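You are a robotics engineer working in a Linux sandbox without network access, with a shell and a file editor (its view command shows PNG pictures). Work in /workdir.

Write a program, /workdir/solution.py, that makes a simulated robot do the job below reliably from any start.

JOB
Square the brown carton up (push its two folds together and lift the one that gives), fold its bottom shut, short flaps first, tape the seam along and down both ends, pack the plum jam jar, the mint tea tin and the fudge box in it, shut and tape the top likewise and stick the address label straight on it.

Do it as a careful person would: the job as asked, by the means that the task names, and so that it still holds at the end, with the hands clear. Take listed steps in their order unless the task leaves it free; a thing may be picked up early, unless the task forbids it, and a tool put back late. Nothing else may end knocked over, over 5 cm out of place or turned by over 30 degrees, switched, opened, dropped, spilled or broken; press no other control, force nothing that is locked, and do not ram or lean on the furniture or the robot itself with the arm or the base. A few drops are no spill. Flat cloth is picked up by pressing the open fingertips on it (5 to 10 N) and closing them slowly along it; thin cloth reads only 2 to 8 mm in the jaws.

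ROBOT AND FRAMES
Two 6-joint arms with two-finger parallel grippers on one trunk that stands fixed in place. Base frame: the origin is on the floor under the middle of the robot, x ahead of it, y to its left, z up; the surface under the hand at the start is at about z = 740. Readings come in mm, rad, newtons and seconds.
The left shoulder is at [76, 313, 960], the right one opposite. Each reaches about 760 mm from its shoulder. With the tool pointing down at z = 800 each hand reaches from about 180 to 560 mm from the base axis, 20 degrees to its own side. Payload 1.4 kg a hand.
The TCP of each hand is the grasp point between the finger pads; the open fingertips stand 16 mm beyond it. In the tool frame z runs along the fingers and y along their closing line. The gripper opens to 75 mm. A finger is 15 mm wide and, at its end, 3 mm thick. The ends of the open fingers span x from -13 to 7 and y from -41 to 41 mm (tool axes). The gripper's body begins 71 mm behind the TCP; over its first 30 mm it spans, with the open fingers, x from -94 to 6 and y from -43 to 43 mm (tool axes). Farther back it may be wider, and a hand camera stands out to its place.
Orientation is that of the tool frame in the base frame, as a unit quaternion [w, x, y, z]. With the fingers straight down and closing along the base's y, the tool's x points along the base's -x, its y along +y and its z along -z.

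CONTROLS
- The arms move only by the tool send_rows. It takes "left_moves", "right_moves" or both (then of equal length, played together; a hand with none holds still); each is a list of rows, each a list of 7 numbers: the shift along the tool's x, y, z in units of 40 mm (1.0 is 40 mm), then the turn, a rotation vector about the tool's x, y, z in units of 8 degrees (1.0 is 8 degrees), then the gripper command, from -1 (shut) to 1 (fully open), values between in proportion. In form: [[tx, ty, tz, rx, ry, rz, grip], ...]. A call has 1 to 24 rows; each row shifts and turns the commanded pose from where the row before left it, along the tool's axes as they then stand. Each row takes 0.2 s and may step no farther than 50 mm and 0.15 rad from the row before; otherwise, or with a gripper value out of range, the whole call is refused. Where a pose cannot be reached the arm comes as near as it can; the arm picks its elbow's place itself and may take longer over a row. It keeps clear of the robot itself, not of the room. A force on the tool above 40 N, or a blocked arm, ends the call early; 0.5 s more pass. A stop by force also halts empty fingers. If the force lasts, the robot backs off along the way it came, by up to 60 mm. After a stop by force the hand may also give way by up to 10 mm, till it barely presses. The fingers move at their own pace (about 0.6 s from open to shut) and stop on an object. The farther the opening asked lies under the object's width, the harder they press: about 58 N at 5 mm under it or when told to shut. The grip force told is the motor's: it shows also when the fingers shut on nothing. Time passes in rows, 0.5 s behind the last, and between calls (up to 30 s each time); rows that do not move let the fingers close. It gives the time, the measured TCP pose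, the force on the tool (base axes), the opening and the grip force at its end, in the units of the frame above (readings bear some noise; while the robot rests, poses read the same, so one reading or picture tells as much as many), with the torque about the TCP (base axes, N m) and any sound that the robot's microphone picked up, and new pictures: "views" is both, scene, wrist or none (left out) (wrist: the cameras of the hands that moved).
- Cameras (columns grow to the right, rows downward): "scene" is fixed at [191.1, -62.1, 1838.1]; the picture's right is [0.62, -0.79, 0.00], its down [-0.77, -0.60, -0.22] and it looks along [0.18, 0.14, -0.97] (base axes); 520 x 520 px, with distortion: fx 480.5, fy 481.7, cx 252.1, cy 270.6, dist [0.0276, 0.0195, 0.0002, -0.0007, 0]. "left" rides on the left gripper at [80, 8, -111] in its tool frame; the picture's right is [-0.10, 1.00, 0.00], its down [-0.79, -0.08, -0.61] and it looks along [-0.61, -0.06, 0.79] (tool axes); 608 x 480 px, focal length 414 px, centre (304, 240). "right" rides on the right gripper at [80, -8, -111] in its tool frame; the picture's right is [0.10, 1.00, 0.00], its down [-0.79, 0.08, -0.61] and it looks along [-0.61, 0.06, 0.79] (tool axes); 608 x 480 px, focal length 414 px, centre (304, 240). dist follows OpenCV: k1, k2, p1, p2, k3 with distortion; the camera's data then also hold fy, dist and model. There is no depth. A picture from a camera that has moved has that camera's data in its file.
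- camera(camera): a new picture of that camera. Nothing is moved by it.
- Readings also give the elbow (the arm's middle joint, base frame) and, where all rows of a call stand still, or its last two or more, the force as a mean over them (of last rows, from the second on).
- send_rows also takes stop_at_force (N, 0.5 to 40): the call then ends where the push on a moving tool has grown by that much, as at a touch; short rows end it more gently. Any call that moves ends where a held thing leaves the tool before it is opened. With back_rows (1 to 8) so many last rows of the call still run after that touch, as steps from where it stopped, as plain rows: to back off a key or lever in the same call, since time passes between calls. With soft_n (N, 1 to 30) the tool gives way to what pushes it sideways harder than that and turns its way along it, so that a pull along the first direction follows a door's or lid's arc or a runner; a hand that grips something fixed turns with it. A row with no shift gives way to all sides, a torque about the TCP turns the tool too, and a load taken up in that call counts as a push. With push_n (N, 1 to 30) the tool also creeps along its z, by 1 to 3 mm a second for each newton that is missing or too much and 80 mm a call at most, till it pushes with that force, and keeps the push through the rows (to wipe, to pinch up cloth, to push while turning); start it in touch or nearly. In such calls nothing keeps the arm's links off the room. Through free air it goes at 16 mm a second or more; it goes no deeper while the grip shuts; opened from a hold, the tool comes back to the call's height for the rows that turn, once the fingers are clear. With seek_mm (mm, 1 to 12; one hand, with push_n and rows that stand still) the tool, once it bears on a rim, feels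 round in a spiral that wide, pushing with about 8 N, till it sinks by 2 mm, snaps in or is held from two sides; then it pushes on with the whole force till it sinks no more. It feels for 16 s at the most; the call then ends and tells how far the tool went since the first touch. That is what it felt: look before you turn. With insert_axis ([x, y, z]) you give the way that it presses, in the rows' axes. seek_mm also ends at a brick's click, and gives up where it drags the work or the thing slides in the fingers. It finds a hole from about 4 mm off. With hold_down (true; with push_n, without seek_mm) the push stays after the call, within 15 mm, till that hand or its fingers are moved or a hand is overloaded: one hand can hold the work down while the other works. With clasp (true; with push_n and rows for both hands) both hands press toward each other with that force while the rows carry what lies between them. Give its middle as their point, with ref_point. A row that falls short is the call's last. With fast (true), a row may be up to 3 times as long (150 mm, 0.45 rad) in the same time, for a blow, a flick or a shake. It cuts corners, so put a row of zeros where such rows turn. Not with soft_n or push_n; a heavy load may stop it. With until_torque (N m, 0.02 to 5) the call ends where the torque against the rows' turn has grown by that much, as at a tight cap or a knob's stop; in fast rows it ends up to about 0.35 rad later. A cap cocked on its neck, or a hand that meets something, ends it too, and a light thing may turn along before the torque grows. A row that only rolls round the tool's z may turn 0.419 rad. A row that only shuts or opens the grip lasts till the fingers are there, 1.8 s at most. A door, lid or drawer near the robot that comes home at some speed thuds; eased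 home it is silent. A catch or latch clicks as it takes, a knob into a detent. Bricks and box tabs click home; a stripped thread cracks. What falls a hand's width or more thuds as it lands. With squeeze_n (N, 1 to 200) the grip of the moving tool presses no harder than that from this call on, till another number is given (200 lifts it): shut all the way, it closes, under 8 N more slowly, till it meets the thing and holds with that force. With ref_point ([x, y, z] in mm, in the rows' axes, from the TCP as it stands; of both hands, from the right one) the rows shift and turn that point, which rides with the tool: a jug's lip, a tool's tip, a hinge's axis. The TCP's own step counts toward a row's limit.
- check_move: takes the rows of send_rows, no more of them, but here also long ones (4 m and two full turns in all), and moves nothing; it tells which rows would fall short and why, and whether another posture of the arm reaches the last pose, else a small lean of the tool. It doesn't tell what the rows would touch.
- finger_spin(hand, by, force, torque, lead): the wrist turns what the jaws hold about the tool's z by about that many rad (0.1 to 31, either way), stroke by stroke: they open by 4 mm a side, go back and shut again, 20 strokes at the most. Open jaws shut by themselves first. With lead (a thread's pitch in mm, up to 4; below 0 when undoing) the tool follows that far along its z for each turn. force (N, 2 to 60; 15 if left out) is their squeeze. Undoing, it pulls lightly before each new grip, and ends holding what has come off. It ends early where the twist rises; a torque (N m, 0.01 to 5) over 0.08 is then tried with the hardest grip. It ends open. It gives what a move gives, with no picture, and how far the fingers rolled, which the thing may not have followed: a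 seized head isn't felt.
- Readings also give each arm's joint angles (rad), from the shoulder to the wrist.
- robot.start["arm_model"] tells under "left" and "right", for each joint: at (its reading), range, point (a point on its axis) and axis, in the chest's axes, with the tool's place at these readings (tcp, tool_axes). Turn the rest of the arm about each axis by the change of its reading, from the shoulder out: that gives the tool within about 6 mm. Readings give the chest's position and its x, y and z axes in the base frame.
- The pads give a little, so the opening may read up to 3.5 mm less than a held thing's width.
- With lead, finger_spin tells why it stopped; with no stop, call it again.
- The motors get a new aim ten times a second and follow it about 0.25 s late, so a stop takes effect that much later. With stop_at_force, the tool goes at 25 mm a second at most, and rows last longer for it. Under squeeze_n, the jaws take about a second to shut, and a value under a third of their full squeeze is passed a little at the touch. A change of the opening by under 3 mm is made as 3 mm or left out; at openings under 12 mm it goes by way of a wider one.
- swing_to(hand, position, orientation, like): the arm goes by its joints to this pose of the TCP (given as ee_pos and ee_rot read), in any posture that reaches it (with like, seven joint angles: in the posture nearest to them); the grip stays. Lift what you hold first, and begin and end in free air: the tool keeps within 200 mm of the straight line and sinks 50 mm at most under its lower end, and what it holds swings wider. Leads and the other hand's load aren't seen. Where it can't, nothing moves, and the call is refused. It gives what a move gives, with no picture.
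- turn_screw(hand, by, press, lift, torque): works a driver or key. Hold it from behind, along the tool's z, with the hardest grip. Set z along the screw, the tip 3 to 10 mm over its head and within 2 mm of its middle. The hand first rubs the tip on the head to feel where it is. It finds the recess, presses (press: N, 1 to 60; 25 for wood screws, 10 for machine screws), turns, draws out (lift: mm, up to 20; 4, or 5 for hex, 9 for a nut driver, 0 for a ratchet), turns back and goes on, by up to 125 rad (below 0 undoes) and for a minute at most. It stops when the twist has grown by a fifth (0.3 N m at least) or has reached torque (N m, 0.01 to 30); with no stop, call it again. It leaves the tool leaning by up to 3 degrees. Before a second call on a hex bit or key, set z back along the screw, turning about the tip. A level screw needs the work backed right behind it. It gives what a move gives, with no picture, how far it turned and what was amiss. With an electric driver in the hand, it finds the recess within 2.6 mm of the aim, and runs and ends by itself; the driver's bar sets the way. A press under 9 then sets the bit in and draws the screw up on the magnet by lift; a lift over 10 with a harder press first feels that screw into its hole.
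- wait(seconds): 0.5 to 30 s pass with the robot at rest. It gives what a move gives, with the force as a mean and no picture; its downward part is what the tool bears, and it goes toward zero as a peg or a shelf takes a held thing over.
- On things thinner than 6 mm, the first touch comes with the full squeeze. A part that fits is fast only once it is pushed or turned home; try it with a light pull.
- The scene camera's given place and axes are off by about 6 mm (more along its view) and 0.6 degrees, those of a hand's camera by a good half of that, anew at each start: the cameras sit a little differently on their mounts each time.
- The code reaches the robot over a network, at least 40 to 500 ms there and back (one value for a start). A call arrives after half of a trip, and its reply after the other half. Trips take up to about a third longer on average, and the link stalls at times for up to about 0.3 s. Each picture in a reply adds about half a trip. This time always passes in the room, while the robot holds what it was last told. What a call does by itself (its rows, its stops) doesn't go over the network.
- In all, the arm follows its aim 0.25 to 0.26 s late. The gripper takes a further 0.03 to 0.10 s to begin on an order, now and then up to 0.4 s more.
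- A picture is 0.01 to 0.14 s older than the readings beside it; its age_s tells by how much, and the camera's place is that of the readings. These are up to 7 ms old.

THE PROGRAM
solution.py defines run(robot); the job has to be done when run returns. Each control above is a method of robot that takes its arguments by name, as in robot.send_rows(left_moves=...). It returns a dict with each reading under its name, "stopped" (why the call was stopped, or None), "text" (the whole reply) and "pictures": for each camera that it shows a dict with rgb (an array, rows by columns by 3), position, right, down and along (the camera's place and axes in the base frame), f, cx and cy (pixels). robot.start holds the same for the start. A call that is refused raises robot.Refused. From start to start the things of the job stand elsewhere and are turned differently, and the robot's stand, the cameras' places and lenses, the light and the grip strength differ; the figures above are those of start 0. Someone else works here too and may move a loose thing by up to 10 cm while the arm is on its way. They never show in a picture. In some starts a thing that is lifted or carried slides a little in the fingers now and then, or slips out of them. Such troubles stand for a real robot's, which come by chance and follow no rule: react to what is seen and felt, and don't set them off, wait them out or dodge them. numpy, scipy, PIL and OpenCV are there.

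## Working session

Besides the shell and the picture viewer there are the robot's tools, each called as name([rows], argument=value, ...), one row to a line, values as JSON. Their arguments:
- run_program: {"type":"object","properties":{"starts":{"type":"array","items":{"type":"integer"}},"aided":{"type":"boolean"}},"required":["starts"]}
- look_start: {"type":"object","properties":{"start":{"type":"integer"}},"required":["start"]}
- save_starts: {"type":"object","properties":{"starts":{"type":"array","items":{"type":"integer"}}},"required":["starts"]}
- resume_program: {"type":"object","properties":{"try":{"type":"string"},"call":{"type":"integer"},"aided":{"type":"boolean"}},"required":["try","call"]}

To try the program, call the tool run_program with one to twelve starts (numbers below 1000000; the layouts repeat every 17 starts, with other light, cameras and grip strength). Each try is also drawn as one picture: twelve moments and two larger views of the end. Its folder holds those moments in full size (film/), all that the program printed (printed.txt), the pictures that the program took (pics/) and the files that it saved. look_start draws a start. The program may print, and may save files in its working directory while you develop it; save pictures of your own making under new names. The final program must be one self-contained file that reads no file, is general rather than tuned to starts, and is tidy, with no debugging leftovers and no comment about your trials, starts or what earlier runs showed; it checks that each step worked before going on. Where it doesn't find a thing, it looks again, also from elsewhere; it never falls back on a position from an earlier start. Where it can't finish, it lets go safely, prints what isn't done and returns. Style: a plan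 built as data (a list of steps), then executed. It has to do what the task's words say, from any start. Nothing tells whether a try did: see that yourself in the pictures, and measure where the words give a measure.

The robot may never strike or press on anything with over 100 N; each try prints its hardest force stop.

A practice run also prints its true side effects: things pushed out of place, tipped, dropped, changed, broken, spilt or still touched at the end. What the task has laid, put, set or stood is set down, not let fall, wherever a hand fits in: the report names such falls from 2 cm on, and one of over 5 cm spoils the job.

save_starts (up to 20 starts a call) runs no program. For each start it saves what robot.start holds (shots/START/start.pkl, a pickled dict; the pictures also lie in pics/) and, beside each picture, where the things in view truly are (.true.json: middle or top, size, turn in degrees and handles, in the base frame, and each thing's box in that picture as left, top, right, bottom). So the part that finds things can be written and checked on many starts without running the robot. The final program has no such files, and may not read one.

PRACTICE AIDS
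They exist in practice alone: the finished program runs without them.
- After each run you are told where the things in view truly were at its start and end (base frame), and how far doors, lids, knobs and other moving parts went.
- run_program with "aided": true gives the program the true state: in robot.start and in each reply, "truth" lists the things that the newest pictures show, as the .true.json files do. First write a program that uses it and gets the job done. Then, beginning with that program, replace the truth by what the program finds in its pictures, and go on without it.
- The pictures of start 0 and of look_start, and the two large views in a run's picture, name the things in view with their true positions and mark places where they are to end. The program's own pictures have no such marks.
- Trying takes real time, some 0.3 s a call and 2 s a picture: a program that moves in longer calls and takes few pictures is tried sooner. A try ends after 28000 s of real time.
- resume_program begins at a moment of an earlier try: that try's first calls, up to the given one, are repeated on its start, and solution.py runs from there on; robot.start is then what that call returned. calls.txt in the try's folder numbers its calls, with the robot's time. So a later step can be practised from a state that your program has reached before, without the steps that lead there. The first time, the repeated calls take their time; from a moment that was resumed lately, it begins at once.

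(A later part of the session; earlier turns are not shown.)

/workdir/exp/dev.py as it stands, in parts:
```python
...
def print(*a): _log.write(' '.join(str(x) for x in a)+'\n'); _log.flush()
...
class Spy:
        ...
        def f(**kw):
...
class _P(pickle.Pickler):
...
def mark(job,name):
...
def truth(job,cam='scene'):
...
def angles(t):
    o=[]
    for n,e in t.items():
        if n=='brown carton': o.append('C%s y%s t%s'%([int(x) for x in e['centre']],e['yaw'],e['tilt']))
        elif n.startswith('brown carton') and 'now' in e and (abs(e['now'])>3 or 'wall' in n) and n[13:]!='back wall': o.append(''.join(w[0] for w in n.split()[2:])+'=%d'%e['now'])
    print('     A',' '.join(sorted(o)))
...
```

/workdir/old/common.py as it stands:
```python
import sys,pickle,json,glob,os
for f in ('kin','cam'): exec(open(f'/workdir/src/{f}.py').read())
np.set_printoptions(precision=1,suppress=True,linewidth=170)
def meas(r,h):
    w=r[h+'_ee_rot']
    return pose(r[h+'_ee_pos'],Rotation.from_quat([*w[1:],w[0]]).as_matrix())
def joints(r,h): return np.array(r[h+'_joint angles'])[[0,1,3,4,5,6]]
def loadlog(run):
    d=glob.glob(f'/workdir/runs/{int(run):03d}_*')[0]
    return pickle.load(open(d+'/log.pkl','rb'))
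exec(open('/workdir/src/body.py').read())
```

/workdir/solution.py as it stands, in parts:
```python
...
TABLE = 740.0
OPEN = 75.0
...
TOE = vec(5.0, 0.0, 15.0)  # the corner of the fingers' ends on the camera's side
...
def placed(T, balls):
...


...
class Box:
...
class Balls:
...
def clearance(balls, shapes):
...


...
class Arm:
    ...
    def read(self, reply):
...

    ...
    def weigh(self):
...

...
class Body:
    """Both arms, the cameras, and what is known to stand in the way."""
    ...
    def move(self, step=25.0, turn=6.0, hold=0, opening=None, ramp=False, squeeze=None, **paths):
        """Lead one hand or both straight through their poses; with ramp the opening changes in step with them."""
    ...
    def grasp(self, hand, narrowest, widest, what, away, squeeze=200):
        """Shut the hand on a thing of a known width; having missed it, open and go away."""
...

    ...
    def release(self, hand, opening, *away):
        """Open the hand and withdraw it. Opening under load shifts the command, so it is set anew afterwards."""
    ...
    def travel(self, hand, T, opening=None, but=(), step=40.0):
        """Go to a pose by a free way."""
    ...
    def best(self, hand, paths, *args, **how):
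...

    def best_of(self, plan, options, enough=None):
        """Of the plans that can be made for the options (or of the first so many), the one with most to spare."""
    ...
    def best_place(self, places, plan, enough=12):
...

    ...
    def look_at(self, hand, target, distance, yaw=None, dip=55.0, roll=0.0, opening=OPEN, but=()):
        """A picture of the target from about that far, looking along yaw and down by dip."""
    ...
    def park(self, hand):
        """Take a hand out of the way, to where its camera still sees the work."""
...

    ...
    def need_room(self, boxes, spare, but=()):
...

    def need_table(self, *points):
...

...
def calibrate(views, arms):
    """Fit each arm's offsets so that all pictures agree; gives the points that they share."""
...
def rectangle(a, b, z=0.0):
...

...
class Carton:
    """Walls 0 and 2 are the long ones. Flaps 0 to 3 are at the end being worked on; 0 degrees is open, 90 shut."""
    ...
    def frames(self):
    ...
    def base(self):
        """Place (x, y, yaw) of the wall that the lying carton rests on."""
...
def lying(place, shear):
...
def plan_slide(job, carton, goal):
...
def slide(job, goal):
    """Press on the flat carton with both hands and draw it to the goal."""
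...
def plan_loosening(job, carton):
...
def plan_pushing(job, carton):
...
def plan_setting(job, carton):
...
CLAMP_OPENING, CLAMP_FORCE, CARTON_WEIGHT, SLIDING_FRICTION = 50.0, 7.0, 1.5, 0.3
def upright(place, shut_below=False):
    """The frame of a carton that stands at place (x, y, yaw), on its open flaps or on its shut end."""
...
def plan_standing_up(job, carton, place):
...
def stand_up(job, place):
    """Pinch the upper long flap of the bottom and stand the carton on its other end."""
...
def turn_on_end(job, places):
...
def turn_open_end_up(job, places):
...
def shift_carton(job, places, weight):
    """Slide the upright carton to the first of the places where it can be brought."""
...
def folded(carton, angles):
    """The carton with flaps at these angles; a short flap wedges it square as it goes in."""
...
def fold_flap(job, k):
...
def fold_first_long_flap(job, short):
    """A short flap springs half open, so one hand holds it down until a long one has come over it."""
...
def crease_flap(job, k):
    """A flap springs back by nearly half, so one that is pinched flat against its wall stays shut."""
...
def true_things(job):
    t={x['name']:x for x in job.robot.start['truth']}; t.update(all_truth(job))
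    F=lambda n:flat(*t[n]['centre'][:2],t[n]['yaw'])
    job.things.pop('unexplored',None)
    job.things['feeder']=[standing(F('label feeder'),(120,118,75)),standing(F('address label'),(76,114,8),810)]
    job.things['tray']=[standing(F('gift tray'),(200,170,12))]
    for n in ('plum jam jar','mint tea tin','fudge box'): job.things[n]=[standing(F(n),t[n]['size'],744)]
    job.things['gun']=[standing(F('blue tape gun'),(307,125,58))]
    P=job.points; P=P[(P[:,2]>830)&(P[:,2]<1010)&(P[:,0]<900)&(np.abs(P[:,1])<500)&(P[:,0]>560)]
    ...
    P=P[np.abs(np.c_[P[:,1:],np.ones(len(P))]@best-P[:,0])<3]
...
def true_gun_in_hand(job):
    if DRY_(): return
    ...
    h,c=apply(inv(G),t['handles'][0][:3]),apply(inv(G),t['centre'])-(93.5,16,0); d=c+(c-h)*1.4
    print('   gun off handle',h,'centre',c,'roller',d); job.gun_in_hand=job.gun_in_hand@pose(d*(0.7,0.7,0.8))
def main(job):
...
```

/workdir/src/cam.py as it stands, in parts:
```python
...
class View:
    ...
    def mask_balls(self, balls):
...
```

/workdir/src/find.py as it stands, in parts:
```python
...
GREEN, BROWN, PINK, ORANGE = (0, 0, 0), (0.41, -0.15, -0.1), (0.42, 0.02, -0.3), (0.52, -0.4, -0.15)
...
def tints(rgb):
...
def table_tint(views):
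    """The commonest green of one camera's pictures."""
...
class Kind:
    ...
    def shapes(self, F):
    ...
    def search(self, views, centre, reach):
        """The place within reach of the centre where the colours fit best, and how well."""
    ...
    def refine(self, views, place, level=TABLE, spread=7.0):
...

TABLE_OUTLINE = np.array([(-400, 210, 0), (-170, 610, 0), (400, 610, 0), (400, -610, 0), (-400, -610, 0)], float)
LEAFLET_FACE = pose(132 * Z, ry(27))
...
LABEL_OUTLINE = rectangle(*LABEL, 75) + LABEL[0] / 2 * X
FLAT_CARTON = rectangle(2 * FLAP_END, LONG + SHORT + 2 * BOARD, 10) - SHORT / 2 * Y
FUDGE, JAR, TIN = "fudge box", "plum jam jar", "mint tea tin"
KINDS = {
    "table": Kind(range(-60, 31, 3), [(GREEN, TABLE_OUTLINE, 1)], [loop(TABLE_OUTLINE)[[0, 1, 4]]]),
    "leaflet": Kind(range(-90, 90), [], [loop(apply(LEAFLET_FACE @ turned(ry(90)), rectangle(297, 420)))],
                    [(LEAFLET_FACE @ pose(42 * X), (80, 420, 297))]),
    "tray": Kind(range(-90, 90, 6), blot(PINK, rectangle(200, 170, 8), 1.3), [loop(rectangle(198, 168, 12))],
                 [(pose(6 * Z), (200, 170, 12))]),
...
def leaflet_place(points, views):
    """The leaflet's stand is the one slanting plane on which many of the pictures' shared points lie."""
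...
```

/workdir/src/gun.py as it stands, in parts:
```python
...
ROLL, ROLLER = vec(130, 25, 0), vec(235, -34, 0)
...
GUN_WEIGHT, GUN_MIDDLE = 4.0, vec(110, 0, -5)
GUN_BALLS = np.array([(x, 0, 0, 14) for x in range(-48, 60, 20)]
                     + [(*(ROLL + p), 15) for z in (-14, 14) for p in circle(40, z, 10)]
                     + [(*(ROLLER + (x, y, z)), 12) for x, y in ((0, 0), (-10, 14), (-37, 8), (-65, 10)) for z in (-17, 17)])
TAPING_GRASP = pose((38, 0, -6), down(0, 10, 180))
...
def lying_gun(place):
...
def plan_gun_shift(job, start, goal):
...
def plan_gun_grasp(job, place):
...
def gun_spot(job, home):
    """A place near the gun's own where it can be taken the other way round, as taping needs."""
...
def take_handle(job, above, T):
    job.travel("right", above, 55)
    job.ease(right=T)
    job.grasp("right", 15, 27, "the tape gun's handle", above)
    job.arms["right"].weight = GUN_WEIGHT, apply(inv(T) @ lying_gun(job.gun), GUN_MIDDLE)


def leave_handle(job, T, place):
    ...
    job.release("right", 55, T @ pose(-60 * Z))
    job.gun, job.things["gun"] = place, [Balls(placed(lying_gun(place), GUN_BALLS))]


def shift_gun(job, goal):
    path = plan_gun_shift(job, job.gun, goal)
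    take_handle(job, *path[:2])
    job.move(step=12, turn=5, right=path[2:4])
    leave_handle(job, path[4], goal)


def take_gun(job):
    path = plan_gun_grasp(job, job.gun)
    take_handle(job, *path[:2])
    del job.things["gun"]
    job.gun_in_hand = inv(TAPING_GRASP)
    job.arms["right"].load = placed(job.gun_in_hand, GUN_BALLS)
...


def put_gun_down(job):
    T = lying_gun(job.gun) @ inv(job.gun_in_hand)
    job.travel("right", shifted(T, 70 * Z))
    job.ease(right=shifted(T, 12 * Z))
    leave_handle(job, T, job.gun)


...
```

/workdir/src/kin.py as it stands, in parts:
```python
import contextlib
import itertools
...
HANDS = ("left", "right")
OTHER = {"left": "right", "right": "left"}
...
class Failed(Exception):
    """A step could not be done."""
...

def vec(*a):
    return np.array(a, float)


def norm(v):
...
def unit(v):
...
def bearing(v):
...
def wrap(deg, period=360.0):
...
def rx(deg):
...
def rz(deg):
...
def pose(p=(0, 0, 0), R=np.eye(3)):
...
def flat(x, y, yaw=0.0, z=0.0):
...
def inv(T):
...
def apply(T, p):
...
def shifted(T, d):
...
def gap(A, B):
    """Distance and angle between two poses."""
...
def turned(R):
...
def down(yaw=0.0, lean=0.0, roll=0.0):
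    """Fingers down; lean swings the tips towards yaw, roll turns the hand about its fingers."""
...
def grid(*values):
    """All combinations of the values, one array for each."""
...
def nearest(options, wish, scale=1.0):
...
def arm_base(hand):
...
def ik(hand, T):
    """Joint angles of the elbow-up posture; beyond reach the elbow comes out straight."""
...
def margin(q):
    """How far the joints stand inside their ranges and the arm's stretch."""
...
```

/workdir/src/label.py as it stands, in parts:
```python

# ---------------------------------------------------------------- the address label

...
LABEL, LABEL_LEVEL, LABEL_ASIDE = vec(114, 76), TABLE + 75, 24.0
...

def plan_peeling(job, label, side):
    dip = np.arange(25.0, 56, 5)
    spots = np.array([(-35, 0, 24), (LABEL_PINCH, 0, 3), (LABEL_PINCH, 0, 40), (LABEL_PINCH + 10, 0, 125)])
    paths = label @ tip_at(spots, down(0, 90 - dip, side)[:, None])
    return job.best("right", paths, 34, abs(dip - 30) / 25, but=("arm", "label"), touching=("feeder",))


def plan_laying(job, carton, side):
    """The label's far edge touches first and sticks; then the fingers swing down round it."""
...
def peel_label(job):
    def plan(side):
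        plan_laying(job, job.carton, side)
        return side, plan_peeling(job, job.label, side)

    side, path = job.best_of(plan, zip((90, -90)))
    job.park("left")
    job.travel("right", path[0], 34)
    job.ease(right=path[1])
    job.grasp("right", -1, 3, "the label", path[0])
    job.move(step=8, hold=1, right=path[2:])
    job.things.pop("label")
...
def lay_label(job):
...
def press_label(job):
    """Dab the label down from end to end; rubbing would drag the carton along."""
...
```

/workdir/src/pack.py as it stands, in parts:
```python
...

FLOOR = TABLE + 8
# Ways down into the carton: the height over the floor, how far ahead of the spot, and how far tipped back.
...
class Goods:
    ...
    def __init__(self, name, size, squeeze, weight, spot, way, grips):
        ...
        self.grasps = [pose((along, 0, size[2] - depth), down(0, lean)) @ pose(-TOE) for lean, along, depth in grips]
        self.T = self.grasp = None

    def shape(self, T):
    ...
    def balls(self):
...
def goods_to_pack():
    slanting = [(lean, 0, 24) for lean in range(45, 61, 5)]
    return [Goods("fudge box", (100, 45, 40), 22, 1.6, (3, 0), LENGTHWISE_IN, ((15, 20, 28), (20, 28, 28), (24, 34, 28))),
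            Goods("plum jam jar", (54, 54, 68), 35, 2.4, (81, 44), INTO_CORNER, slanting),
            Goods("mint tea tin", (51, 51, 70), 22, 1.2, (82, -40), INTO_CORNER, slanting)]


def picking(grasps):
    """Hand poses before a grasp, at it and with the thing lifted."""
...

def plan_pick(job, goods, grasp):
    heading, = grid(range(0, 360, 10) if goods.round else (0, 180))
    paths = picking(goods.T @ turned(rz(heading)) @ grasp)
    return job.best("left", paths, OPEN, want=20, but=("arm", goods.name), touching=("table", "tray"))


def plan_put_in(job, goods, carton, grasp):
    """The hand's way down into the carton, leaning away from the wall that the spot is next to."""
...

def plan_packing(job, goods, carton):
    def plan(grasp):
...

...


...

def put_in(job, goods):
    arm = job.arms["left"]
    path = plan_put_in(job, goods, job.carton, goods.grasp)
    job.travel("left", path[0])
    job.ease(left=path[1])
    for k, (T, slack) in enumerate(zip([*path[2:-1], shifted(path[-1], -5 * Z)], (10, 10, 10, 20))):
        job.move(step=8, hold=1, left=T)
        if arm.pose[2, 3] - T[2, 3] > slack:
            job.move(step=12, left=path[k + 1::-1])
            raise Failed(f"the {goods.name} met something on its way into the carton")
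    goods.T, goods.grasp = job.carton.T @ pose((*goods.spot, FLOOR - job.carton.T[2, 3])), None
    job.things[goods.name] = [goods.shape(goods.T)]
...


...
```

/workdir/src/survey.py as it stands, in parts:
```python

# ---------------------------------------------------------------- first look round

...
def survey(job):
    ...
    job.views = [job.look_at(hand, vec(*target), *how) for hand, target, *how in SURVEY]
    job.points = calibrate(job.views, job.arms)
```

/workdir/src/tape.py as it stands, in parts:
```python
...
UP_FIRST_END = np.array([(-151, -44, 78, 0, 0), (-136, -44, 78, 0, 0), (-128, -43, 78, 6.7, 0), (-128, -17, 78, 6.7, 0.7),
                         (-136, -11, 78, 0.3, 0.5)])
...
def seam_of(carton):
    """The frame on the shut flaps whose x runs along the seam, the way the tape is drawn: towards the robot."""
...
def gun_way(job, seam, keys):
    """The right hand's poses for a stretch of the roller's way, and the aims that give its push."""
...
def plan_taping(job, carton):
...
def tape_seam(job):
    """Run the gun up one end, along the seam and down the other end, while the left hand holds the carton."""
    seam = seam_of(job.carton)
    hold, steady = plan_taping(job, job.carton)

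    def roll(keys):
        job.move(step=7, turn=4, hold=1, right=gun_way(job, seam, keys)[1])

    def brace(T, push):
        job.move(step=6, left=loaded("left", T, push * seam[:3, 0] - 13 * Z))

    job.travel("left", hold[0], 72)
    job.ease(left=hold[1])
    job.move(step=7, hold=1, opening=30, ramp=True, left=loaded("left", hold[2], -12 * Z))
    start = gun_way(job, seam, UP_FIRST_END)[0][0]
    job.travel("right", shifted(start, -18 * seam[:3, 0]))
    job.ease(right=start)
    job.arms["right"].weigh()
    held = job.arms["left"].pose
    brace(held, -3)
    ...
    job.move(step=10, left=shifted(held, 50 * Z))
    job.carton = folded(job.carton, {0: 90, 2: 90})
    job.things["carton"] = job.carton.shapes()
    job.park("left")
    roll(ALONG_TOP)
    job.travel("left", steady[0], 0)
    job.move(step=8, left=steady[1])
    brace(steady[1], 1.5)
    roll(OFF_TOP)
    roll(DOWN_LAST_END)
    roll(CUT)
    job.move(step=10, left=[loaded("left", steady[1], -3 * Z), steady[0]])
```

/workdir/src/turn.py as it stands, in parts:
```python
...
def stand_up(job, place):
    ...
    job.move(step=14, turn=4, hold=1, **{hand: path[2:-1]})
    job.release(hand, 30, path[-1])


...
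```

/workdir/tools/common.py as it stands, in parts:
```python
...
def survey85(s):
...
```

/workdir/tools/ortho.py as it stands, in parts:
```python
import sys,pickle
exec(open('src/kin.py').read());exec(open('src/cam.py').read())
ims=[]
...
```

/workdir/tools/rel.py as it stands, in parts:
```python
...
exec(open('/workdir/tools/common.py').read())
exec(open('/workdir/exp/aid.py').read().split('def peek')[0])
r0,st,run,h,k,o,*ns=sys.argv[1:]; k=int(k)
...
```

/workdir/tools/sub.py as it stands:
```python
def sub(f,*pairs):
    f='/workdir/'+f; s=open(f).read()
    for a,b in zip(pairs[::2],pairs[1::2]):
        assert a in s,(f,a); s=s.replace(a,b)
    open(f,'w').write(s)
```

```bash
cd /workdir && python3 - <<'E'
import sys,re; sys.path.insert(0,'tools')
from sub import sub
sub('src/find.py','(400, 610, 0), (400, -610, 0)','(425, 610, 0), (425, -610, 0)','[(GREEN, TABLE_OUTLINE, 1)]','[(GREEN, TABLE_OUTLINE, 5), (GREEN, TABLE_OUTLINE * vec(1.2, 1.15, 1), -4)]')
sub('src/gun.py','''    job.gun, job.things["gun"] = place, [Balls(placed(lying_gun(place), GUN_BALLS))]''','''    job.put("gun", place)''',
'''def shift_gun(job, goal):
    path = plan_gun_shift(job, job.gun, goal)
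    take_handle(job, *path[:2])
''','''def shift_gun(job, goal):
    job.park("left")
    find(job, "gun", "right")
    path = approach(job, "right", "gun", 55, lambda: plan_gun_shift(job, job.places["gun"], goal))
    take_handle(job, *path[:2])
''','''    path = plan_gun_grasp(job, job.gun)
    take_handle(job, *path[:2])
    del job.things["gun"]
''','''    job.park("left")
    find(job, "gun", "right")
    if not can(plan_gun_grasp, job, job.places["gun"]):
        shift_gun(job, gun_spot(job, job.places["gun"]))
    path = approach(job, "right", "gun", 55, lambda: plan_gun_grasp(job, job.places["gun"]))
    take_handle(job, *path[:2])
    del job.things["gun"]
''','''    job.travel("right", above, 55)
    job.ease(right=T)''','''    job.ease(right=T)''','lying_gun(job.gun), GUN_MIDDLE','lying_gun(job.places["gun"]), GUN_MIDDLE',
'T = lying_gun(job.gun) @ inv','T = lying_gun(job.places["gun"]) @ inv','leave_handle(job, T, job.gun)','leave_handle(job, T, job.places["gun"])')
sub('src/tape.py','''    job.travel("left", hold[0], 72)''','''    job.travel("left", hold[0], 72)''','''    start = gun_way(job, seam, UP_FIRST_END)[0][0]
    job.travel("right", shifted(start, -18 * seam[:3, 0]))
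    job.ease(right=start)
    job.arms["right"].weigh()
''','''    job.ease(right=gun_way(job, seam, UP_FIRST_END)[0][0])
''','''    seam = seam_of(job.carton)
    hold, steady = plan_taping(job, job.carton)
''','''    seam = seam_of(job.carton)
    start = gun_way(job, seam, UP_FIRST_END)[0][0]
    job.travel("right", shifted(start, -30 * seam[:3, 0]))
    job.ease(right=shifted(start, -12 * seam[:3, 0]))
    job.arms["right"].weigh()
    see_gun_in_hand(job)
    hold, steady = plan_taping(job, job.carton)
''','''    job.carton = folded(job.carton, {0: 90, 2: 90})
    job.things["carton"] = job.carton.shapes()
''','''    job.expect(folded(job.carton, {0: 90, 2: 90}))
''')
sub('src/pack.py','"fudge box"','FUDGE','"plum jam jar"','JAR','"mint tea tin"','TIN','''FLOOR = TABLE + 8''','''FUDGE, JAR, TIN = "fudge box", "plum jam jar", "mint tea tin"
FLOOR = TABLE + 8''','self.T = self.grasp = None','self.grasp, self.packed = None, False',
'''def plan_pick(job, goods, grasp):
    heading, = grid(range(0, 360, 10) if goods.round else (0, 180))
    paths = picking(goods.T @ turned(rz(heading)) @ grasp)''','''def plan_pick(job, goods, F, grasp):
    heading, = grid(range(0, 360, 10) if goods.round else (0, 180))
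    paths = picking(F @ turned(rz(heading)) @ grasp)''')
s=open('src/pack.py').read()
a=s.index('def plan_packing'); b=s.index('def put_in')
s=s[:a]+'''def plan_packing(job, goods, F, carton):
    """The way to pick the goods up from F with a grasp that also goes into the carton."""
    def plan(grasp):
        plan_put_in(job, goods, carton, grasp)
        return plan_pick(job, goods, F, grasp)

    return job.best_of(plan, zip(goods.grasps))


def plan_moving(job, goods, F, goal):
    """The way to move the goods over the table with whatever grasp the hand can make."""
    if clearance(placed(goal, goods.balls()), job.shapes(("table", goods.name))) < 12:
        raise Failed(f"no room for the {goods.name}")
    job.need_table(*apply(goal, rectangle(*goods.size[:2])))
    lean, heading, flip, roll = grid(range(-50, 61, 10), (0, 180), (0, 180), (-15, 0, 15))
    grasps = turned(rz(heading)) @ pose((goods.size[2] - 22) * Z, rx(roll) @ down(0, lean)) @ pose(-TOE)
    paths = np.hstack([picking(F @ grasps), picking(goal @ turned(rz(flip)) @ grasps)[:, ::-1]])
    return job.best("left", paths, OPEN, abs(lean) / 100 + abs(roll), want=20, but=("arm", goods.name), touching=("table", "tray"))


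def pick_up(job, goods, plan):
    arm = job.arms["left"]
    path = approach(job, "left", goods.name, OPEN, plan)
    job.ease(left=path[1])
    job.grasp("left", goods.size[1] - 6, goods.size[1] + 9, "the " + goods.name, path[0], goods.squeeze)
    del job.things[goods.name]
    F = job.frame(goods.name)
    heading = bearing(path[1, :3, 1]) - 90 - bearing(F[:, 0])
    F = F @ turned(rz(heading if goods.round else 180 * round(heading / 180)))
    goods.grasp = inv(F) @ path[1]
    arm.load, arm.weight = placed(inv(goods.grasp), goods.balls()), (goods.weight, apply(inv(goods.grasp), goods.size[2] / 2 * Z))
    job.move(step=12, hold=1, left=path[2])
    return path


def set_ready(job, goods):
    """Set the goods down where they can be taken as the carton needs it."""
    def plan(place):
        plan_moving(job, goods, job.frame(goods.name), flat(*place, TABLE))
        plan_packing(job, goods, flat(*place, TABLE), job.carton)

    spots = grid(range(300, 561, 25), range(150, 451, 25), range(-60, 61, 20)).T
    grasps = flat(*spots.T, TABLE) @ goods.grasps[0]
    free = clearance(placed(flat(*spots.T, TABLE), goods.balls()), job.shapes(("table", goods.name)))
    ease = np.minimum(margin(ik("left", grasps)), 0.4) + np.minimum(free, 60) / 150
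    place = job.best_place(spots[np.argsort(-ease)][:200], plan, 4)
    path = pick_up(job, goods, lambda: plan_moving(job, goods, job.frame(goods.name), flat(*place, TABLE)))
    job.travel("left", path[3])
    job.ease(left=shifted(path[4], 8 * Z))
    job.move(step=6, hold=1, left=shifted(path[4], -3 * Z))
    goods.grasp = None
    job.put(goods.name, place)
    job.release("left", OPEN, path[5])


'''+s[b:]
a=s.index('    goods.T, goods.grasp =')
s=s[:a]+'''    goods.grasp, goods.packed = None, True
    job.things[goods.name] = [goods.shape(job.carton.T @ pose((*goods.spot, FLOOR - job.carton.T[2, 3])))]
    job.release("left", goods.size[1] + 7, *path[-2::-1])


def pack(job, name):
    def plan():
        return plan_packing(job, goods, job.frame(name), job.carton)

    goods = job.goods[name]
    if goods.grasp is None:
        job.park("right")
        find(job, name, "left")
        if not can(plan):
            set_ready(job, goods)
            find(job, name, "left")
        pick_up(job, goods, plan)
    put_in(job, goods)
'''
s=s.replace('''    job.travel("left", path[0])
    job.ease(left=path[1])
    for k''','''    job.travel("left", path[0])
    see_goods_in_hand(job, goods)
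    path = plan_put_in(job, goods, job.carton, goods.grasp)
    job.ease(left=path[1])
    for k''')
open('src/pack.py','w').write(s)
sub('src/find.py','FUDGE, JAR, TIN = "fudge box", "plum jam jar", "mint tea tin"\n','')
sub('src/label.py','''    def plan(side):
        plan_laying(job, job.carton, side)
        return side, plan_peeling(job, job.label, side)

    side, path = job.best_of(plan, zip((90, -90)))
    job.park("left")
    job.travel("right", path[0], 34)
''','''    def plan(side):
        plan_laying(job, job.carton, side)
        plan_peeling(job, side)
        return side

    job.park("left")
    find(job, "feeder", "right")
    side = job.best_of(plan, zip((90, -90)))
    path = approach(job, "right", "feeder", 34, lambda: plan_peeling(job, side))
''','def plan_peeling(job, label, side):','def plan_peeling(job, side):','paths = label @ tip_at','paths = flat(*job.places["feeder"], LABEL_LEVEL) @ tip_at')
sub('src/kin.py','''def vec(*a):''','''def can(plan, *args):
    with contextlib.suppress(Failed):
        plan(*args)
        return True
    return False


def vec(*a):''','import contextlib','import collections\nimport contextlib')
sub('src/survey.py','''    job.points = calibrate(job.views, job.arms)''','''    job.points = calibrate(job.views, job.arms)
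    for hand in HANDS:
        job.park(hand)
    job.views.append(job.look("scene"))
    for camera in (*HANDS, "scene"):
        views = [v for v in job.views if (v.hand or "scene") == camera]
        job.tints[camera] = table_tint(views)
        for view in views:
            view.tint = job.tints[camera]''')
E
cat > src/see.py <<'E'

# ---------------------------------------------------------------- looking for things

SURE = 0.42  # a colour fit from here on is the thing itself
MOVED = 140.0
TABLE_SPOTS = [(-230, -400), (-280, 40), (-100, 330), (-120, -250), (-300, -300), (-80, -500), (-50, 100), (80, 400), (-230, 270)]


def locate(job, name, views, centre, reach):
    """Note the thing's place if the pictures show it."""
    place, fit = KINDS[name].search(views, centre, reach)
    if fit > SURE:
        job.put(name, KINDS[name].refine([v for v in views if v.hand], place, job.level(place))[0])
    return fit > SURE


def look_for(job, name):
    """Go over the table with the hands' cameras till the thing shows."""
    views = [job.look("scene")]
    for spot in apply(job.frame("table"), np.c_[TABLE_SPOTS, np.zeros(len(TABLE_SPOTS))]):
        hand = HANDS[int(spot[1] < 0)]
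        with contextlib.suppress(Failed):
            job.park(OTHER[hand])
            views.append(job.look_at(hand, spot, 370, dip=65))
            if locate(job, name, views, job.places["table"], 620):
                return
    raise Failed(f"the {name} is not to be found")


def find(job, name, hand):
    """Look afresh at a thing, from two sides."""
    for _ in range(2):
        target = apply(job.frame(name), KINDS[name].edges.mean((0, 1)))
        yaw = bearing(target - arm_base(hand))
        views = [job.look_at(hand, target, 310, yaw + turn, 60) for turn in (-30, 30)]
        if locate(job, name, views + [job.look("scene")], job.places[name], MOVED):
            return
        look_for(job, name)
    raise Failed(f"the {name} does not show clearly")


def approach(job, hand, name, opening, plan):
    """Go to the start of the planned way to a thing; gives the way once the thing is seen to be where it leads."""
    path = plan()
    for _ in range(3):
        job.travel(hand, path[0], opening)
        before = job.frame(name)
        if not see_near(job, hand, name):
            find(job, name, hand)
        elif gap(before, job.frame(name))[0] < 8:
            return job.frame(name) @ inv(before) @ path
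        path = plan()
    raise Failed(f"the {name} does not stay in its place")


def see_near(job, hand, name):
    place, fit = KINDS[name].refine([job.look(hand)], job.places[name], job.level(job.places[name]), 3)
    if fit > 0.25:
        job.put(name, place)
    return fit > 0.25


def find_things(job):
    hands = [v for v in job.views if v.hand]
    job.put("table", KINDS["table"].refine(hands, KINDS["table"].search(job.views, (550, -150), 400)[0])[0])
    job.put("leaflet", leaflet_place(job.points, hands))
    names = ("tray", "feeder", "gun", "carton", FUDGE, JAR, TIN)
    for name in [n for n in names if not locate(job, n, job.views, job.places["table"], 620)]:
        look_for(job, name)
    del job.things["unexplored"]
    job.gun_home = job.places["gun"]
    job.expect(lying(job.places["carton"], 2))
    see_carton(job)
E
cat > src/job.py <<'E'

# ---------------------------------------------------------------- the job

class Job(Body):
    """The robot, and what it has seen of the things and done with them."""

    def __init__(self, robot):
        super().__init__(robot)
        self.places, self.goods = {}, {goods.name: goods for goods in goods_to_pack()}
        self.points = self.carton = self.gun_home = self.label = None
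        self.gun_in_hand = inv(TAPING_GRASP)

    def level(self, place):
        """The height that a thing stands at: the tray's floor or the table."""
        inside = "tray" in self.places and np.all(abs(apply(inv(flat(*self.places["tray"])), vec(*place[:2], 0))[:2]) < (95, 80))
        return TABLE + 4 * inside

    def frame(self, name):
        return flat(*self.places[name], self.level(self.places[name]) if name in self.goods else TABLE)

    def put(self, name, place):
        self.places[name] = place
        F = self.frame(name)
        if name == "table":
            self.table = np.float32(apply(F, TABLE_OUTLINE)[:, :2])
        else:
            self.things[name] = [Balls(placed(lying_gun(place), GUN_BALLS))] if name == "gun" else KINDS[name].shapes(F)
        if name == "feeder":
            self.things["label"] = [Box(F @ pose(LABEL_OUTLINE.mean(0)), (*LABEL, 8))]

    def expect(self, carton):
        self.carton, self.things["carton"] = carton, carton.shapes()

    def back_off(self, hand):
        """Withdraw a hand from whatever it has come near to."""
        arm = self.arms[hand]
        if not arm.holds and self.room(hand, arm.q, arm.width) < 15:
            ways = unit(np.array([Z, -arm.pose[:3, 2], Z - arm.pose[:3, 2]]))
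            q = ik(hand, shifted(arm.pose, ways[:, None] * vec(15, 30, 45)[:, None]))
            room = self.room(hand, q, arm.width).sum(1) - 999 * (margin(q).min(1) < 0)
            self.move(step=10, **{hand: shifted(arm.pose, 45 * ways[room.argmax()])})


def places_near(wish, *ranges):
    return nearest(grid(*ranges).T, wish, (1, 1, 2.5))


def plan_squaring(job, place):
    job.need_room(lying(place, 2).shapes(), 10)
    plan_loosening(job, lying(place, 2))
    plan_pushing(job, lying(place, 12))
    plan_setting(job, lying(place, 50))


def spare(job, plan, *args):
    """How much reach and room a plan has to spare; 0 is plenty."""
    job.worth = 0
    return job.worth if can(plan, job, *args) else -np.inf


def draw_carton_near(job):
    def plan(place):
        plan_squaring(job, place)
        plan_slide(job, job.carton, place)

    places = places_near((420, 50, -5), range(360, 541, 15), range(-40, 160, 15), range(-30, 21, 10))
    slide(job, job.best_place(places[:400], plan, 10))


def stand_carton_up(job):
    places = places_near((440, 30, -15), range(400, 521, 20), range(-10, 71, 20), (-30, -20, -10, 0))
    stand_up(job, job.best_place(places[:60], lambda place: (plan_taping(job, shut(place, False)), plan_standing_up(job, job.carton, place)), 4))


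def shut(place, below):
    return Carton(upright(place, below), 90, [48, 90, 48, 90] + [90 * below] * 4)


def bring_to_gun(job):
    places = places_near(vec(*job.carton.T[:2, 3], -15), range(400, 561, 20), range(-30, 71, 20), (-30, -20, -10, 0))
    place = job.best_place(places[:80], lambda place: plan_taping(job, shut(place, job.carton.taped)), 12)
    shift_carton(job, [place], CARTON_WEIGHT + sum(goods.weight for goods in job.goods.values() if goods.packed))


def packing_places(job):
    def plan(job, place):
        carton = Carton(upright(place, True), 90, [0] * 4 + [90] * 4)
        job.need_room(carton.shapes(), 15)
        plan_taping(job, shut(place, True))
        for goods in job.goods.values():
            job.best_of(lambda grasp: plan_put_in(job, goods, carton, grasp), zip(goods.grasps), 1)

    places = places_near((495, 25, -20), range(435, 536, 20), range(-15, 66, 20), (-30, -20, -10))[:30]
    worths = np.array([spare(job, plan, place) for place in places])
    return places[np.argsort(-worths)][:min(8, np.isfinite(worths).sum())]


def fold_second_long_flap(job):
    fold_flap(job, 0 if job.carton.flaps[0] < job.carton.flaps[2] else 2)


def tape(job):
    if not job.arms["right"].holds:
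        take_gun(job)
    tape_seam(job)


def stick_label(job):
    if not job.arms["right"].holds:
        peel_label(job)
    lay_label(job)
    press_label(job)


def clear_hands(job):
    for hand in HANDS:
        job.park(hand)


Step = collections.namedtuple("Step", "what do look done tries", defaults=(None, None, 3))


def closing(end):
    """The steps that shut and tape the end of the carton that is up."""
    return [
        Step(f"fold the {end}'s near short flap", lambda job: fold_flap(job, 3), see_carton, lambda job: job.carton.flaps[3] > 35),
        Step(f"crease the {end}'s near short flap", lambda job: crease_flap(job, 3), see_carton, lambda job: job.carton.flaps[3] > 72),
        Step(f"fold the {end}'s far short flap", lambda job: fold_flap(job, 1), see_carton, lambda job: job.carton.flaps[1] > 35),
        Step(f"fold the {end}'s first long flap", lambda job: fold_first_long_flap(job, 1), see_carton,
             lambda job: job.carton.flaps[[0, 2]].max() > 35 and job.carton.flaps[1] > 72),
        Step(f"fold the {end}'s second long flap", fold_second_long_flap, see_carton, lambda job: job.carton.flaps[[0, 2]].min() > 35),
        Step(f"bring the {end} within the tape gun's reach", bring_to_gun, see_carton, lambda job: spare(job, plan_taping, job.carton) > -3),
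        Step(f"tape the {end}", tape, see_carton, lambda job: job.carton.flaps[:4].min() > 80),
        Step("lay the tape gun down", put_gun_down, None, lambda job: not job.arms["right"].holds),
    ]


def at_home(job):
    return np.all(abs(job.places["gun"] - job.gun_home) < (18, 18, 12))


PLAN = [
    Step("look round", survey),
    Step("find the things", find_things),
    Step("draw the flat carton within reach", draw_carton_near, see_carton, lambda job: spare(job, plan_squaring, job.carton.base()) > -5, 4),
    Step("lift the fold that gives", loosen, see_carton, lambda job: job.carton.shear > 8, 4),
    Step("push the folds together", push_folds, see_carton, lambda job: job.carton.shear > 35),
    Step("set the carton square", set_square, see_carton, lambda job: job.carton.shear > 76),
    Step("stand the carton bottom up", stand_carton_up, see_carton, lambda job: job.carton.T[2, 2] > 0.9),
    *closing("bottom"),
    Step("turn the carton on its end", lambda job: turn_on_end(job, packing_places(job)), see_carton, lambda job: job.carton.T[2, 2] < 0.5),
    Step("turn the carton open end up", lambda job: turn_open_end_up(job, packing_places(job)), see_carton, lambda job: job.carton.taped),
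    *[Step(f"pack the {name}", lambda job, name=name: pack(job, name), see_carton, lambda job, name=name: job.goods[name].packed, 4)
      for name in (FUDGE, JAR, TIN)],
    *closing("top"),
    Step("put the tape gun back", lambda job: shift_gun(job, job.gun_home), lambda job: find(job, "gun", "right"), at_home),
    Step("stick the label on", stick_label),
    Step("take the hands away", clear_hands),
]


def carry_out(job, step):
    """Do a step till it is seen to have worked; one with no check has worked when nothing went wrong in it."""
    trouble = "it did not work"
    for attempt in range(step.tries + 1):
        if step.done and step.done(job):
            return
        if attempt == step.tries:
            raise Failed(trouble)
        try:
            step.do(job)
            if not step.done:
                return
        except (Failed, job.robot.Refused) as error:
            trouble = str(error)
            print(f"trouble as I {step.what}: {trouble}")
            for hand in HANDS:
                with contextlib.suppress(Failed):
                    job.back_off(hand)
        if step.look:
            step.look(job)
E
echo "src/see.py src/job.py" >> src/ORDER; cat src/ORDER
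cat > exp/aid.py <<'E'

# ---- truth stand-ins and data collection
DRY_=lambda: globals().get('DRY')
def all_truth(job):
    t={x['name']:x for x in job.robot.start.get('truth',[])}
    for e in job.robot.log:
        for x in e['r'].get('truth',[]): t[x['name']]=x
    return t
def recent_truth(job,n):
    return {x['name']:x for e in job.robot.log[-n:] for x in e['r'].get('truth',[])}
def true_carton(t,old=None):
    W=['front','right','back','left']; fl=np.zeros(8) if old is None else old[1].copy(); sh=2.0 if old is None else old[0]; A=[];B=[]
    for n,e in t.items():
        w=n.split()[2:]
        if not n.startswith('brown carton') or 'now' not in e: continue
        if w[1]=='wall': sh=180-e['now'] if w[0]=='back' else e['now']
        else: fl[W.index(w[0])+4*(w[1]=='top')]=e['now']
    S=Carton(np.eye(4),sh,fl).shapes()
    for n,e in t.items():
        w=n.split()[2:]
        if not n.startswith('brown carton') or w==['inside']: continue
        k=0 if not w else W.index(w[0])+{'wall':0,'bottom':4,'top':8}[w[1]]
        A.append(S[k].T[:3,3]); B.append(e['centre'])
        if 'axis' in e and k>3: A.append(Carton(np.eye(4),sh,fl).frames()[k,:3,3]); B.append(e['pivot'])
    A,B=np.array(A),np.array(B,float); R=Rotation.align_vectors(B-B.mean(0),A-A.mean(0))[0].as_matrix()
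    return pose(B.mean(0)-R@A.mean(0),R),sh,fl
def carton_of(job,t):
    T,sh,fl=true_carton(t,getattr(job,'_tc',None)); job._tc=(sh,fl)
    if T[2,2]<-0.7: T,sh,fl=T@turned(rx(180)),180-sh,fl[[6,5,4,7,2,1,0,3]]
    if T[2,2]>0.7 and T[0,0]<0: T,fl=T@turned(rz(180)),fl[[2,3,0,1,6,7,4,5]]
    return Carton(T,sh,fl)
def cstr(c): return ' '.join(f"at {c.T[:3,3].round()} x{(c.T[:3,0]*100).round()} z{(c.T[:3,2]*100).round()} sh{c.shear:.0f} fl{c.flaps.astype(int)}".replace('.','').split())
def peek(job,cams=('scene',),say=True):
    t={}
    for c in cams: t.update(truth(job,c))
    c=carton_of(job,t)
    if say: print('  ',job.robot.n,cstr(c))
    return c
def keep(job,kind,**d):
    os.makedirs('data',exist_ok=True)
    with open(f'data/{job.robot.n:04d}_{kind}.pkl','wb') as f: _P(f).dump(dict(d,step=getattr(job,'_what',''),things=job.things,places=dict(job.places),poses={h:a.pose for h,a in job.arms.items()}))
def true_places(t):
    P={n:vec(*t[n]['centre'][:2],t[n]['yaw']) for n in (FUDGE,JAR,TIN) if n in t}
    if 'gift tray' in t: P['tray']=vec(*t['gift tray']['centre'][:2],t['gift tray']['yaw'])
    if 'address label' in t: e=t['address label']; P['feeder']=vec(*apply(flat(*e['centre'][:2],e['yaw']+90),-57*X)[:2],e['yaw']+90)
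    if 'blue tape gun' in t: e=t['blue tape gun']; P['gun']=vec(*e['handles'][0][:2],e['yaw'])
    return P
def miss(job,name):
    p=true_places(all_truth(job)).get(name)
    if p is None or name not in job.places: return ''
    e=job.places[name]-p; e[2]=wrap(e[2],180)*(name not in(JAR,TIN)); return e
def _logged(f):
    def g(job,*a,**k):
        r=f(job,*a,**k); name=[x for x in a if isinstance(x,str) and x in KINDS][0]
        print('    ',job.robot.n,f.__name__,name,r,job.places.get(name),'err',miss(job,name)); return r
    return g
locate,see_near=_logged(locate),_logged(see_near)
_look=Body.look
def look(job,camera):
    v=_look(job,camera); job.robot.views=job.robot.__dict__.get('views',[])[-4:]+[v]; return v
Body.look=look
_see_near=see_near
def see_near(job,hand,name):
    before=job.places[name]; r=_see_near(job,hand,name); keep(job,'near',views=job.robot.views[-1:],name=name,before=before,truth=recent_truth(job,1)); return r
def see_carton(job):
    clear_hands(job); views=[job.look(c) for c in ('scene',*HANDS)]; t=recent_truth(job,3); c=carton_of(job,t)
    keep(job,'carton',views=views,expected=job.carton,true=c,truth=t,holds=job.arms['right'].holds); print('    ',job.robot.n,cstr(c)); job.expect(c)
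    for n,g in job.goods.items():
        if g.packed and n in t and 'pack' in job._what: print('      ',n,apply(inv(c.T),t[n]['centre']),'tilt',t[n].get('tilt'))
def see_gun_in_hand(job):
    G=job.arms['right'].pose@job.gun_in_hand; views=[job.look('right'),job.look('scene')]
    for yaw in (-70,-25):
        with contextlib.suppress(Failed): views.append(job.look_at('left',apply(G,ROLLER/2+ROLL/2),300,yaw,30))
    t=recent_truth(job,9).get('blue tape gun'); keep(job,'gunheld',views=views,G=G,truth=t,carton=job.carton)
    h,c=apply(inv(G),t['handles'][0][:3]),apply(inv(G),t['centre'])-(93.5,16,0); d=c+(c-h)*1.4
    print('     gun off handle',h,'centre',c,'roller',d); job.gun_in_hand=job.gun_in_hand@pose(d*(0.7,0.7,0.8))
def see_goods_in_hand(job,goods):
    v=job.look('left'); t=recent_truth(job,1).get(goods.name); F=job.arms['left'].pose@inv(goods.grasp)
    keep(job,'goodsheld',views=[v],name=goods.name,F=F,truth=t,carton=job.carton)
    if t: print('     held',goods.name,apply(inv(F),t['centre'])-goods.size[2]/2*Z,'tilt',t.get('tilt'),'w',job.arms['left'].width)
def main(job):
    first=getattr(job,'_next',0)
    for n,step in list(enumerate(PLAN))[first:globals().get('LAST',99)]:
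        job._what=step.what; n0=job.robot.n; print(f'-- {n} {step.what}')
        try: carry_out(job,step)
        except Failed as e: print('GAVE UP',e); return
        job._next=n+1
        if n==1: keep(job,'survey',views=job.views,points=job.points,truth=all_truth(job)); job.views=[]
        if job.robot.n>n0: mark(job,str(n+1))
JOB=Job
E
cat > tools/b <<'E'
#!/bin/bash
cd /workdir; cat $(cat src/ORDER) exp/dev.py exp/aid.py $1 > solution.py; python3 - <<'P'
g={'__name__':'sol'}; import os; s=open('solution.py').read(); os.makedirs('/tmp/dry',exist_ok=True); os.chdir('/tmp/dry'); exec(compile(s,'solution.py','exec'),g)
if g['RESUME']: print('resume',os.path.basename(g['_rundir'](g['RESUME'][0])),'call',g['load_state'](*g['RESUME'])[0])
P
python3 -m pyflakes solution.py 2>/dev/null | grep -i undefined
E
python3 -c "import pyflakes" ; echo > exp/all.py; grep -n "mark(job" exp/dev.py
```

```text
src/kin.py src/cam.py src/body.py src/arm.py src/calib.py src/fit.py src/carton.py src/survey.py src/square.py
src/gun.py
src/turn.py
src/flaps.py
src/tape.py
src/pack.py
src/label.py
src/find.py
src/see.py src/job.py
37:def mark(job,name):Traceback (most recent call last):
  File "<string>", line 1, in <module>
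    import pyflakes
ModuleNotFoundError: No module named 'pyflakes'
```

```bash
cd /workdir && python3 - <<'E'
import sys,re; sys.path.insert(0,'tools')
from sub import sub
sub('exp/aid.py','''    if T[2,2]<-0.7: T,sh,fl=T@turned(rx(180)),180-sh,fl[[6,5,4,7,2,1,0,3]]
    if T[2,2]>0.7 and T[0,0]<0: T,fl=T@turned(rz(180)),fl[[2,3,0,1,6,7,4,5]]
    return Carton(T,sh,fl)''','''    V=[Carton(T,sh,fl),Carton(T@turned(rx(180)),180-sh,fl[[6,5,4,7,2,1,0,3]])]
    V+=[Carton(c.T@turned(rz(180)),c.shear,c.flaps[[2,3,0,1,6,7,4,5]]) for c in V]
    return min(V,key=lambda c:gap(c.T,job.carton.T)[1])''')
sub('src/turn.py','''    job.release(hand, 30, path[-1])
''','''    job.expect(Carton(upright(place), job.carton.shear))
    job.release(hand, 30, path[-1])
''')
E
cat > tools/undef.py <<'E'
import symtable,builtins,sys
s=open(sys.argv[1]).read(); T=symtable.symtable(s,'s','exec')
known={x.get_name() for x in T.get_symbols() if x.is_assigned() or x.is_imported() or x.is_namespace()}|set(dir(builtins)); used=set()
def walk(t):
    for x in t.get_symbols():
        if x.is_referenced() and (x.is_global() or t is T):
            used.add(x.get_name())
            if x.get_name() not in known: print('undefined',x.get_name(),'in',t.get_name())
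    for c in t.get_children(): walk(c)
walk(T)
if len(sys.argv)>2: print('unused',known-used-set(dir(builtins)))
E
sed -i '$d' tools/b; echo 'python3 tools/undef.py solution.py' >> tools/b; tools/b exp/all.py; grep -n "job\.gun\b\|goods\.T\|job\.label\b" src/*.py
cat > /tmp/c.py <<'E'
exec(open('/workdir/tools/common.py').read())
d=survey85(int(sys.argv[1])); job=Job.__new__(Job); job.__dict__.update(d); job.worth=0; job.places={}; job.goods={g.name:g for g in goods_to_pack()}; job.gun_in_hand=inv(TAPING_GRASP)
job.views=d['views']+[d['scene']]; see_carton=lambda j:None; look_for=lambda j,n:print('missing',n)
def T(n,f):
    t=time.time(); job.worth=0
    try: r=f()
    except Failed as e: r=e
    print(n,'%.0fs worth %.1f'%(time.time()-t,job.worth),r if np.size(r)<30 else ''); return r
T('find',lambda:find_things(job)); print(job.places['table'])
T('sq',lambda:spare(job,plan_squaring,job.carton.base()))
slide=lambda j,p:p; p=T('slide',lambda:draw_carton_near(job)); job.expect(lying(p,92))
stand_up=lambda j,p:p; p=T('stand',lambda:stand_carton_up(job)); job.expect(shut(p,False))
T('tape',lambda:spare(job,plan_taping,job.carton)); shift_carton=lambda j,p,w:p; T('bring',lambda:bring_to_gun(job))
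T('spot',lambda:gun_spot(job,job.places['gun']))
P=T('packpl',lambda:packing_places(job)); job.expect(Carton(upright(P[0],True),90,[0]*4+[90]*4))
for n,g in job.goods.items(): T(n,lambda:plan_packing(job,g,job.frame(n),job.carton).shape)
E
python3 /tmp/c.py 6 2>&1 | tail -22
```

```text
src/label.py:54:    job.label = far @ pose(-LABEL[0] * X)
src/label.py:61:        spots = apply(job.label, np.outer(np.linspace(LABEL[0] - 9, 9, 6), X))
src/label.py:62:        R = job.label[:3, :3] @ ry(lean) @ rz(yaw) @ FINGERS_DOWN
Traceback (most recent call last):
  File "/tmp/c.py", line 1, in <module>
    exec(open('/workdir/tools/common.py').read())
    ~~~~^^^^^^^^^^^^^^^^^^^^^^^^^^^^^^^^^^^^^^^^^
  File "<string>", line 3, in <module>
  File "<string>", line 2281, in <module>
NameError: name 'see_carton' is not definedTraceback (most recent call last):
  File "<stdin>", line 1, in <module>
  File "solution.py", line 2281, in <module>
    Step("draw the flat carton within reach", draw_carton_near, see_carton, lambda job: spare(job, plan_squaring, job.carton.base()) > -5, 4),
                                                                ^^^^^^^^^^
NameError: name 'see_carton' is not defined
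```

```bash
cd /workdir && cat > src/watch.py <<'E'

def see_carton(job): pass
def see_gun_in_hand(job): pass
def see_goods_in_hand(job, goods): pass
E
sed -i 's#src/see.py src/job.py#src/see.py src/watch.py src/job.py#' src/ORDER
python3 - <<'E'
import sys,re; sys.path.insert(0,'/workdir/tools')
from sub import sub
sub('/workdir/exp/aid.py','''        job._what=step.what;''','''        if step.look and step.look.__name__=='see_carton': step=step._replace(look=see_carton)
        job._what=step.what;''')
E
tools/b exp/all.py; python3 /tmp/c.py 6 2>&1 | tail -22
```

```text
missing tray
find 17s worth 0.0 None
[618.1  11.   -1. ]
sq 1s worth -1.1 -inf
slide 16s worth -5.0 None
Traceback (most recent call last):
  File "/tmp/c.py", line 11, in <module>
    slide=lambda j,p:p; p=T('slide',lambda:draw_carton_near(job)); job.expect(lying(p,92))
                                                                              ~~~~~^^^^^^
  File "<string>", line 1083, in lying
  File "<string>", line 1006, in lying_pose
TypeError: __main__.flat() argument after * must be an iterable, not NoneTypeTraceback (most recent call last):
  File "<stdin>", line 3, in <module>
  File "/workdir/tools/sub.py", line 2, in sub
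    f='/workdir/'+f; s=open(f).read()
                       ~~~~^^^
FileNotFoundError: [Errno 2] No such file or directory: '/workdir//workdir/exp/aid.py'
```

```bash
cd /workdir && python3 - <<'E'
import sys,re; sys.path.insert(0,'/workdir/tools')
from sub import sub
sub('exp/aid.py','''        job._what=step.what;''','''        if step.look and step.look.__name__=='see_carton': step=step._replace(look=see_carton)
        job._what=step.what;''')
s=open('src/job.py').read(); a=s.index('def carry_out')
s=s[:a]+'''def carry_out(job, step):
    """Do a step till it is seen to have worked; one with no check has worked when nothing went wrong in it."""
    for _ in range(step.tries):
        trouble = None
        try:
            step.do(job)
        except (Failed, job.robot.Refused) as error:
            trouble = str(error)
            print(f"trouble as I {step.what}: {trouble}")
            for hand in HANDS:
                with contextlib.suppress(Failed):
                    job.back_off(hand)
        if step.look:
            step.look(job)
        if step.done(job) if step.done else not trouble:
            return
    raise Failed(trouble or "it did not work")
'''
open('src/job.py','w').write(s)
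sub('src/job.py','''    slide(job, job.best_place(places[:400], plan, 10))''','''    here, job.worth = spare(job, plan_squaring, job.carton.base()), 0
    if here < -2:
        place = job.best_place(places[:400], plan, 10)
        if spare(job, plan_squaring, place) > here + 1:
            slide(job, place)''','spare(job, plan_squaring, job.carton.base()) > -5, 4)','can(plan_squaring, job, job.carton.base()), 4)',
'''    place = job.best_place(places[:80], lambda place: plan_taping(job, shut(place, job.carton.taped)), 12)
    shift_carton(job, [place], CARTON_WEIGHT + sum(goods.weight for goods in job.goods.values() if goods.packed))''',
'''    here = spare(job, plan_taping, job.carton)
    if here < -2:
        place = job.best_place(places[:80], lambda place: plan_taping(job, shut(place, job.carton.taped)), 12)
        if spare(job, plan_taping, shut(place, job.carton.taped)) > here + 1:
            shift_carton(job, [place], CARTON_WEIGHT + sum(goods.weight for goods in job.goods.values() if goods.packed))''',
'lambda job: spare(job, plan_taping, job.carton) > -3','lambda job: can(plan_taping, job, job.carton)','here, job.worth = spare(job, plan_squaring, job.carton.base()), 0','here = spare(job, plan_squaring, job.carton.base())')
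E
cat > /tmp/a.py <<'E'
exec(open('/workdir/tools/common.py').read())
for s in map(int,sys.argv[1:]):
    d=survey85(s); V=d['views']+[d['scene']]; o=f'{s}'
    for n,k in KINDS.items():
        if n in('leaflet','table'): continue
        p,sc=k.search(V,(600,-100),650)
        W=[]
        for v in V:
            import copy; w=copy.copy(v); w.mask=v.mask.copy(); 
            if apply(inv(v.T),vec(*p[:2],770))[2]>60: w.mask_balls(np.array([[*apply(flat(*p,770),k.edges.mean((0,1))*(1,1,0)),norm(np.ptp(k.edges,axis=(0,1)))/2]]))
            W.append(w)
        o+=' |%s %.2f %.2f'%(n.split()[-1][:3],sc,k.search(W,(600,-100),650)[1])
    print(o)
E
python3 /tmp/a.py 0 1 2 3 & python3 /tmp/a.py 6 9 12 15; wait
sed -i 's/^slide=lambda j,p:p; p=T(.slide.,lambda:draw_carton_near(job))/R=[]; slide=stand_up=lambda j,p:R.append(p); T("slide",lambda:draw_carton_near(job)); p=R[-1]; print(p,spare(job,plan_squaring,p))/; s/^stand_up=lambda j,p:p; p=T(.stand.,lambda:stand_carton_up(job))/T("stand",lambda:stand_carton_up(job)); p=R[-1]; print(p)/; s/shift_carton=lambda j,p,w:p/shift_carton=lambda j,p,w:print(p)/; s/^for n,g in job.goods.items/job.put("tray",true_places(d["t0"])["tray"])\n&/' /tmp/c.py;  python3 /tmp/c.py 6 2>&1 | tail -22
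```

```text
0 |tra 0.36 0.09 |fee 0.97 0.33 |gun 0.60 0.04 |car 0.59 0.31 |box 0.51 0.21 |jar 0.57 0.21 |tin 0.63 0.09
1 |tra 0.34 0.10 |fee 1.06 0.29 |gun 0.63 0.09 |car 0.63 0.39 |box 0.57 0.17 |jar 0.54 0.29 |tin 0.60 0.21
2 |tra 0.30 0.06 |fee 0.98 0.33 |gun 0.66 0.12 |car 0.62 0.33 |box 0.44 0.21 |jar 0.49 0.23 |tin 0.63 0.30
3 |tra 0.38 0.11 |fee 1.03 0.29 |gun 0.61 0.08 |car 0.66 0.39 |box 0.51 0.16 |jar 0.59 0.25 |tin 0.68 0.12
6 |tra 0.34 0.12 |fee 1.01 0.32 |gun 0.69 0.11 |car 0.68 0.37 |box 0.60 0.16 |jar 0.59 0.32 |tin 0.59 0.11
9 |tra 0.34 0.11 |fee 1.03 0.33 |gun 0.48 0.03 |car 0.75 0.40 |box 0.62 0.17 |jar 0.62 0.26 |tin 0.60 0.03
12 |tra 0.29 0.10 |fee 1.03 0.31 |gun 0.60 0.10 |car 0.70 0.40 |box 0.46 0.19 |jar 0.44 0.25 |tin 0.22 0.16
15 |tra 0.22 0.08 |fee 0.95 0.32 |gun 0.30 0.03 |car 0.58 0.34 |box 0.37 0.15 |jar 0.46 0.12 |tin 0.61 0.07
missing tray
find 17s worth 0.0 None
[618.1  11.   -1. ]
sq 1s worth -1.1 -inf
slide 19s worth -4.9 None
[435.  95. -20.] -4.868478412525784
stand 43s worth 0.0 no room or reach for the hands
[435.  95. -20.]
tape 3s worth -2.6 -2.626295872767643
bring 50s worth -2.0 None
spot 0s worth 0.0 [ 345.3 -441.6   49.7]
packpl 62s worth -1.2 [[495.   5. -20.]
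 [515.   5. -20.]
 [495.   5. -10.]]
fudge box 0s worth -1.0 no room or reach for the hands
plum jam jar 0s worth -0.8 (3, 4, 4)
mint tea tin 0s worth -0.6 (3, 4, 4)
```

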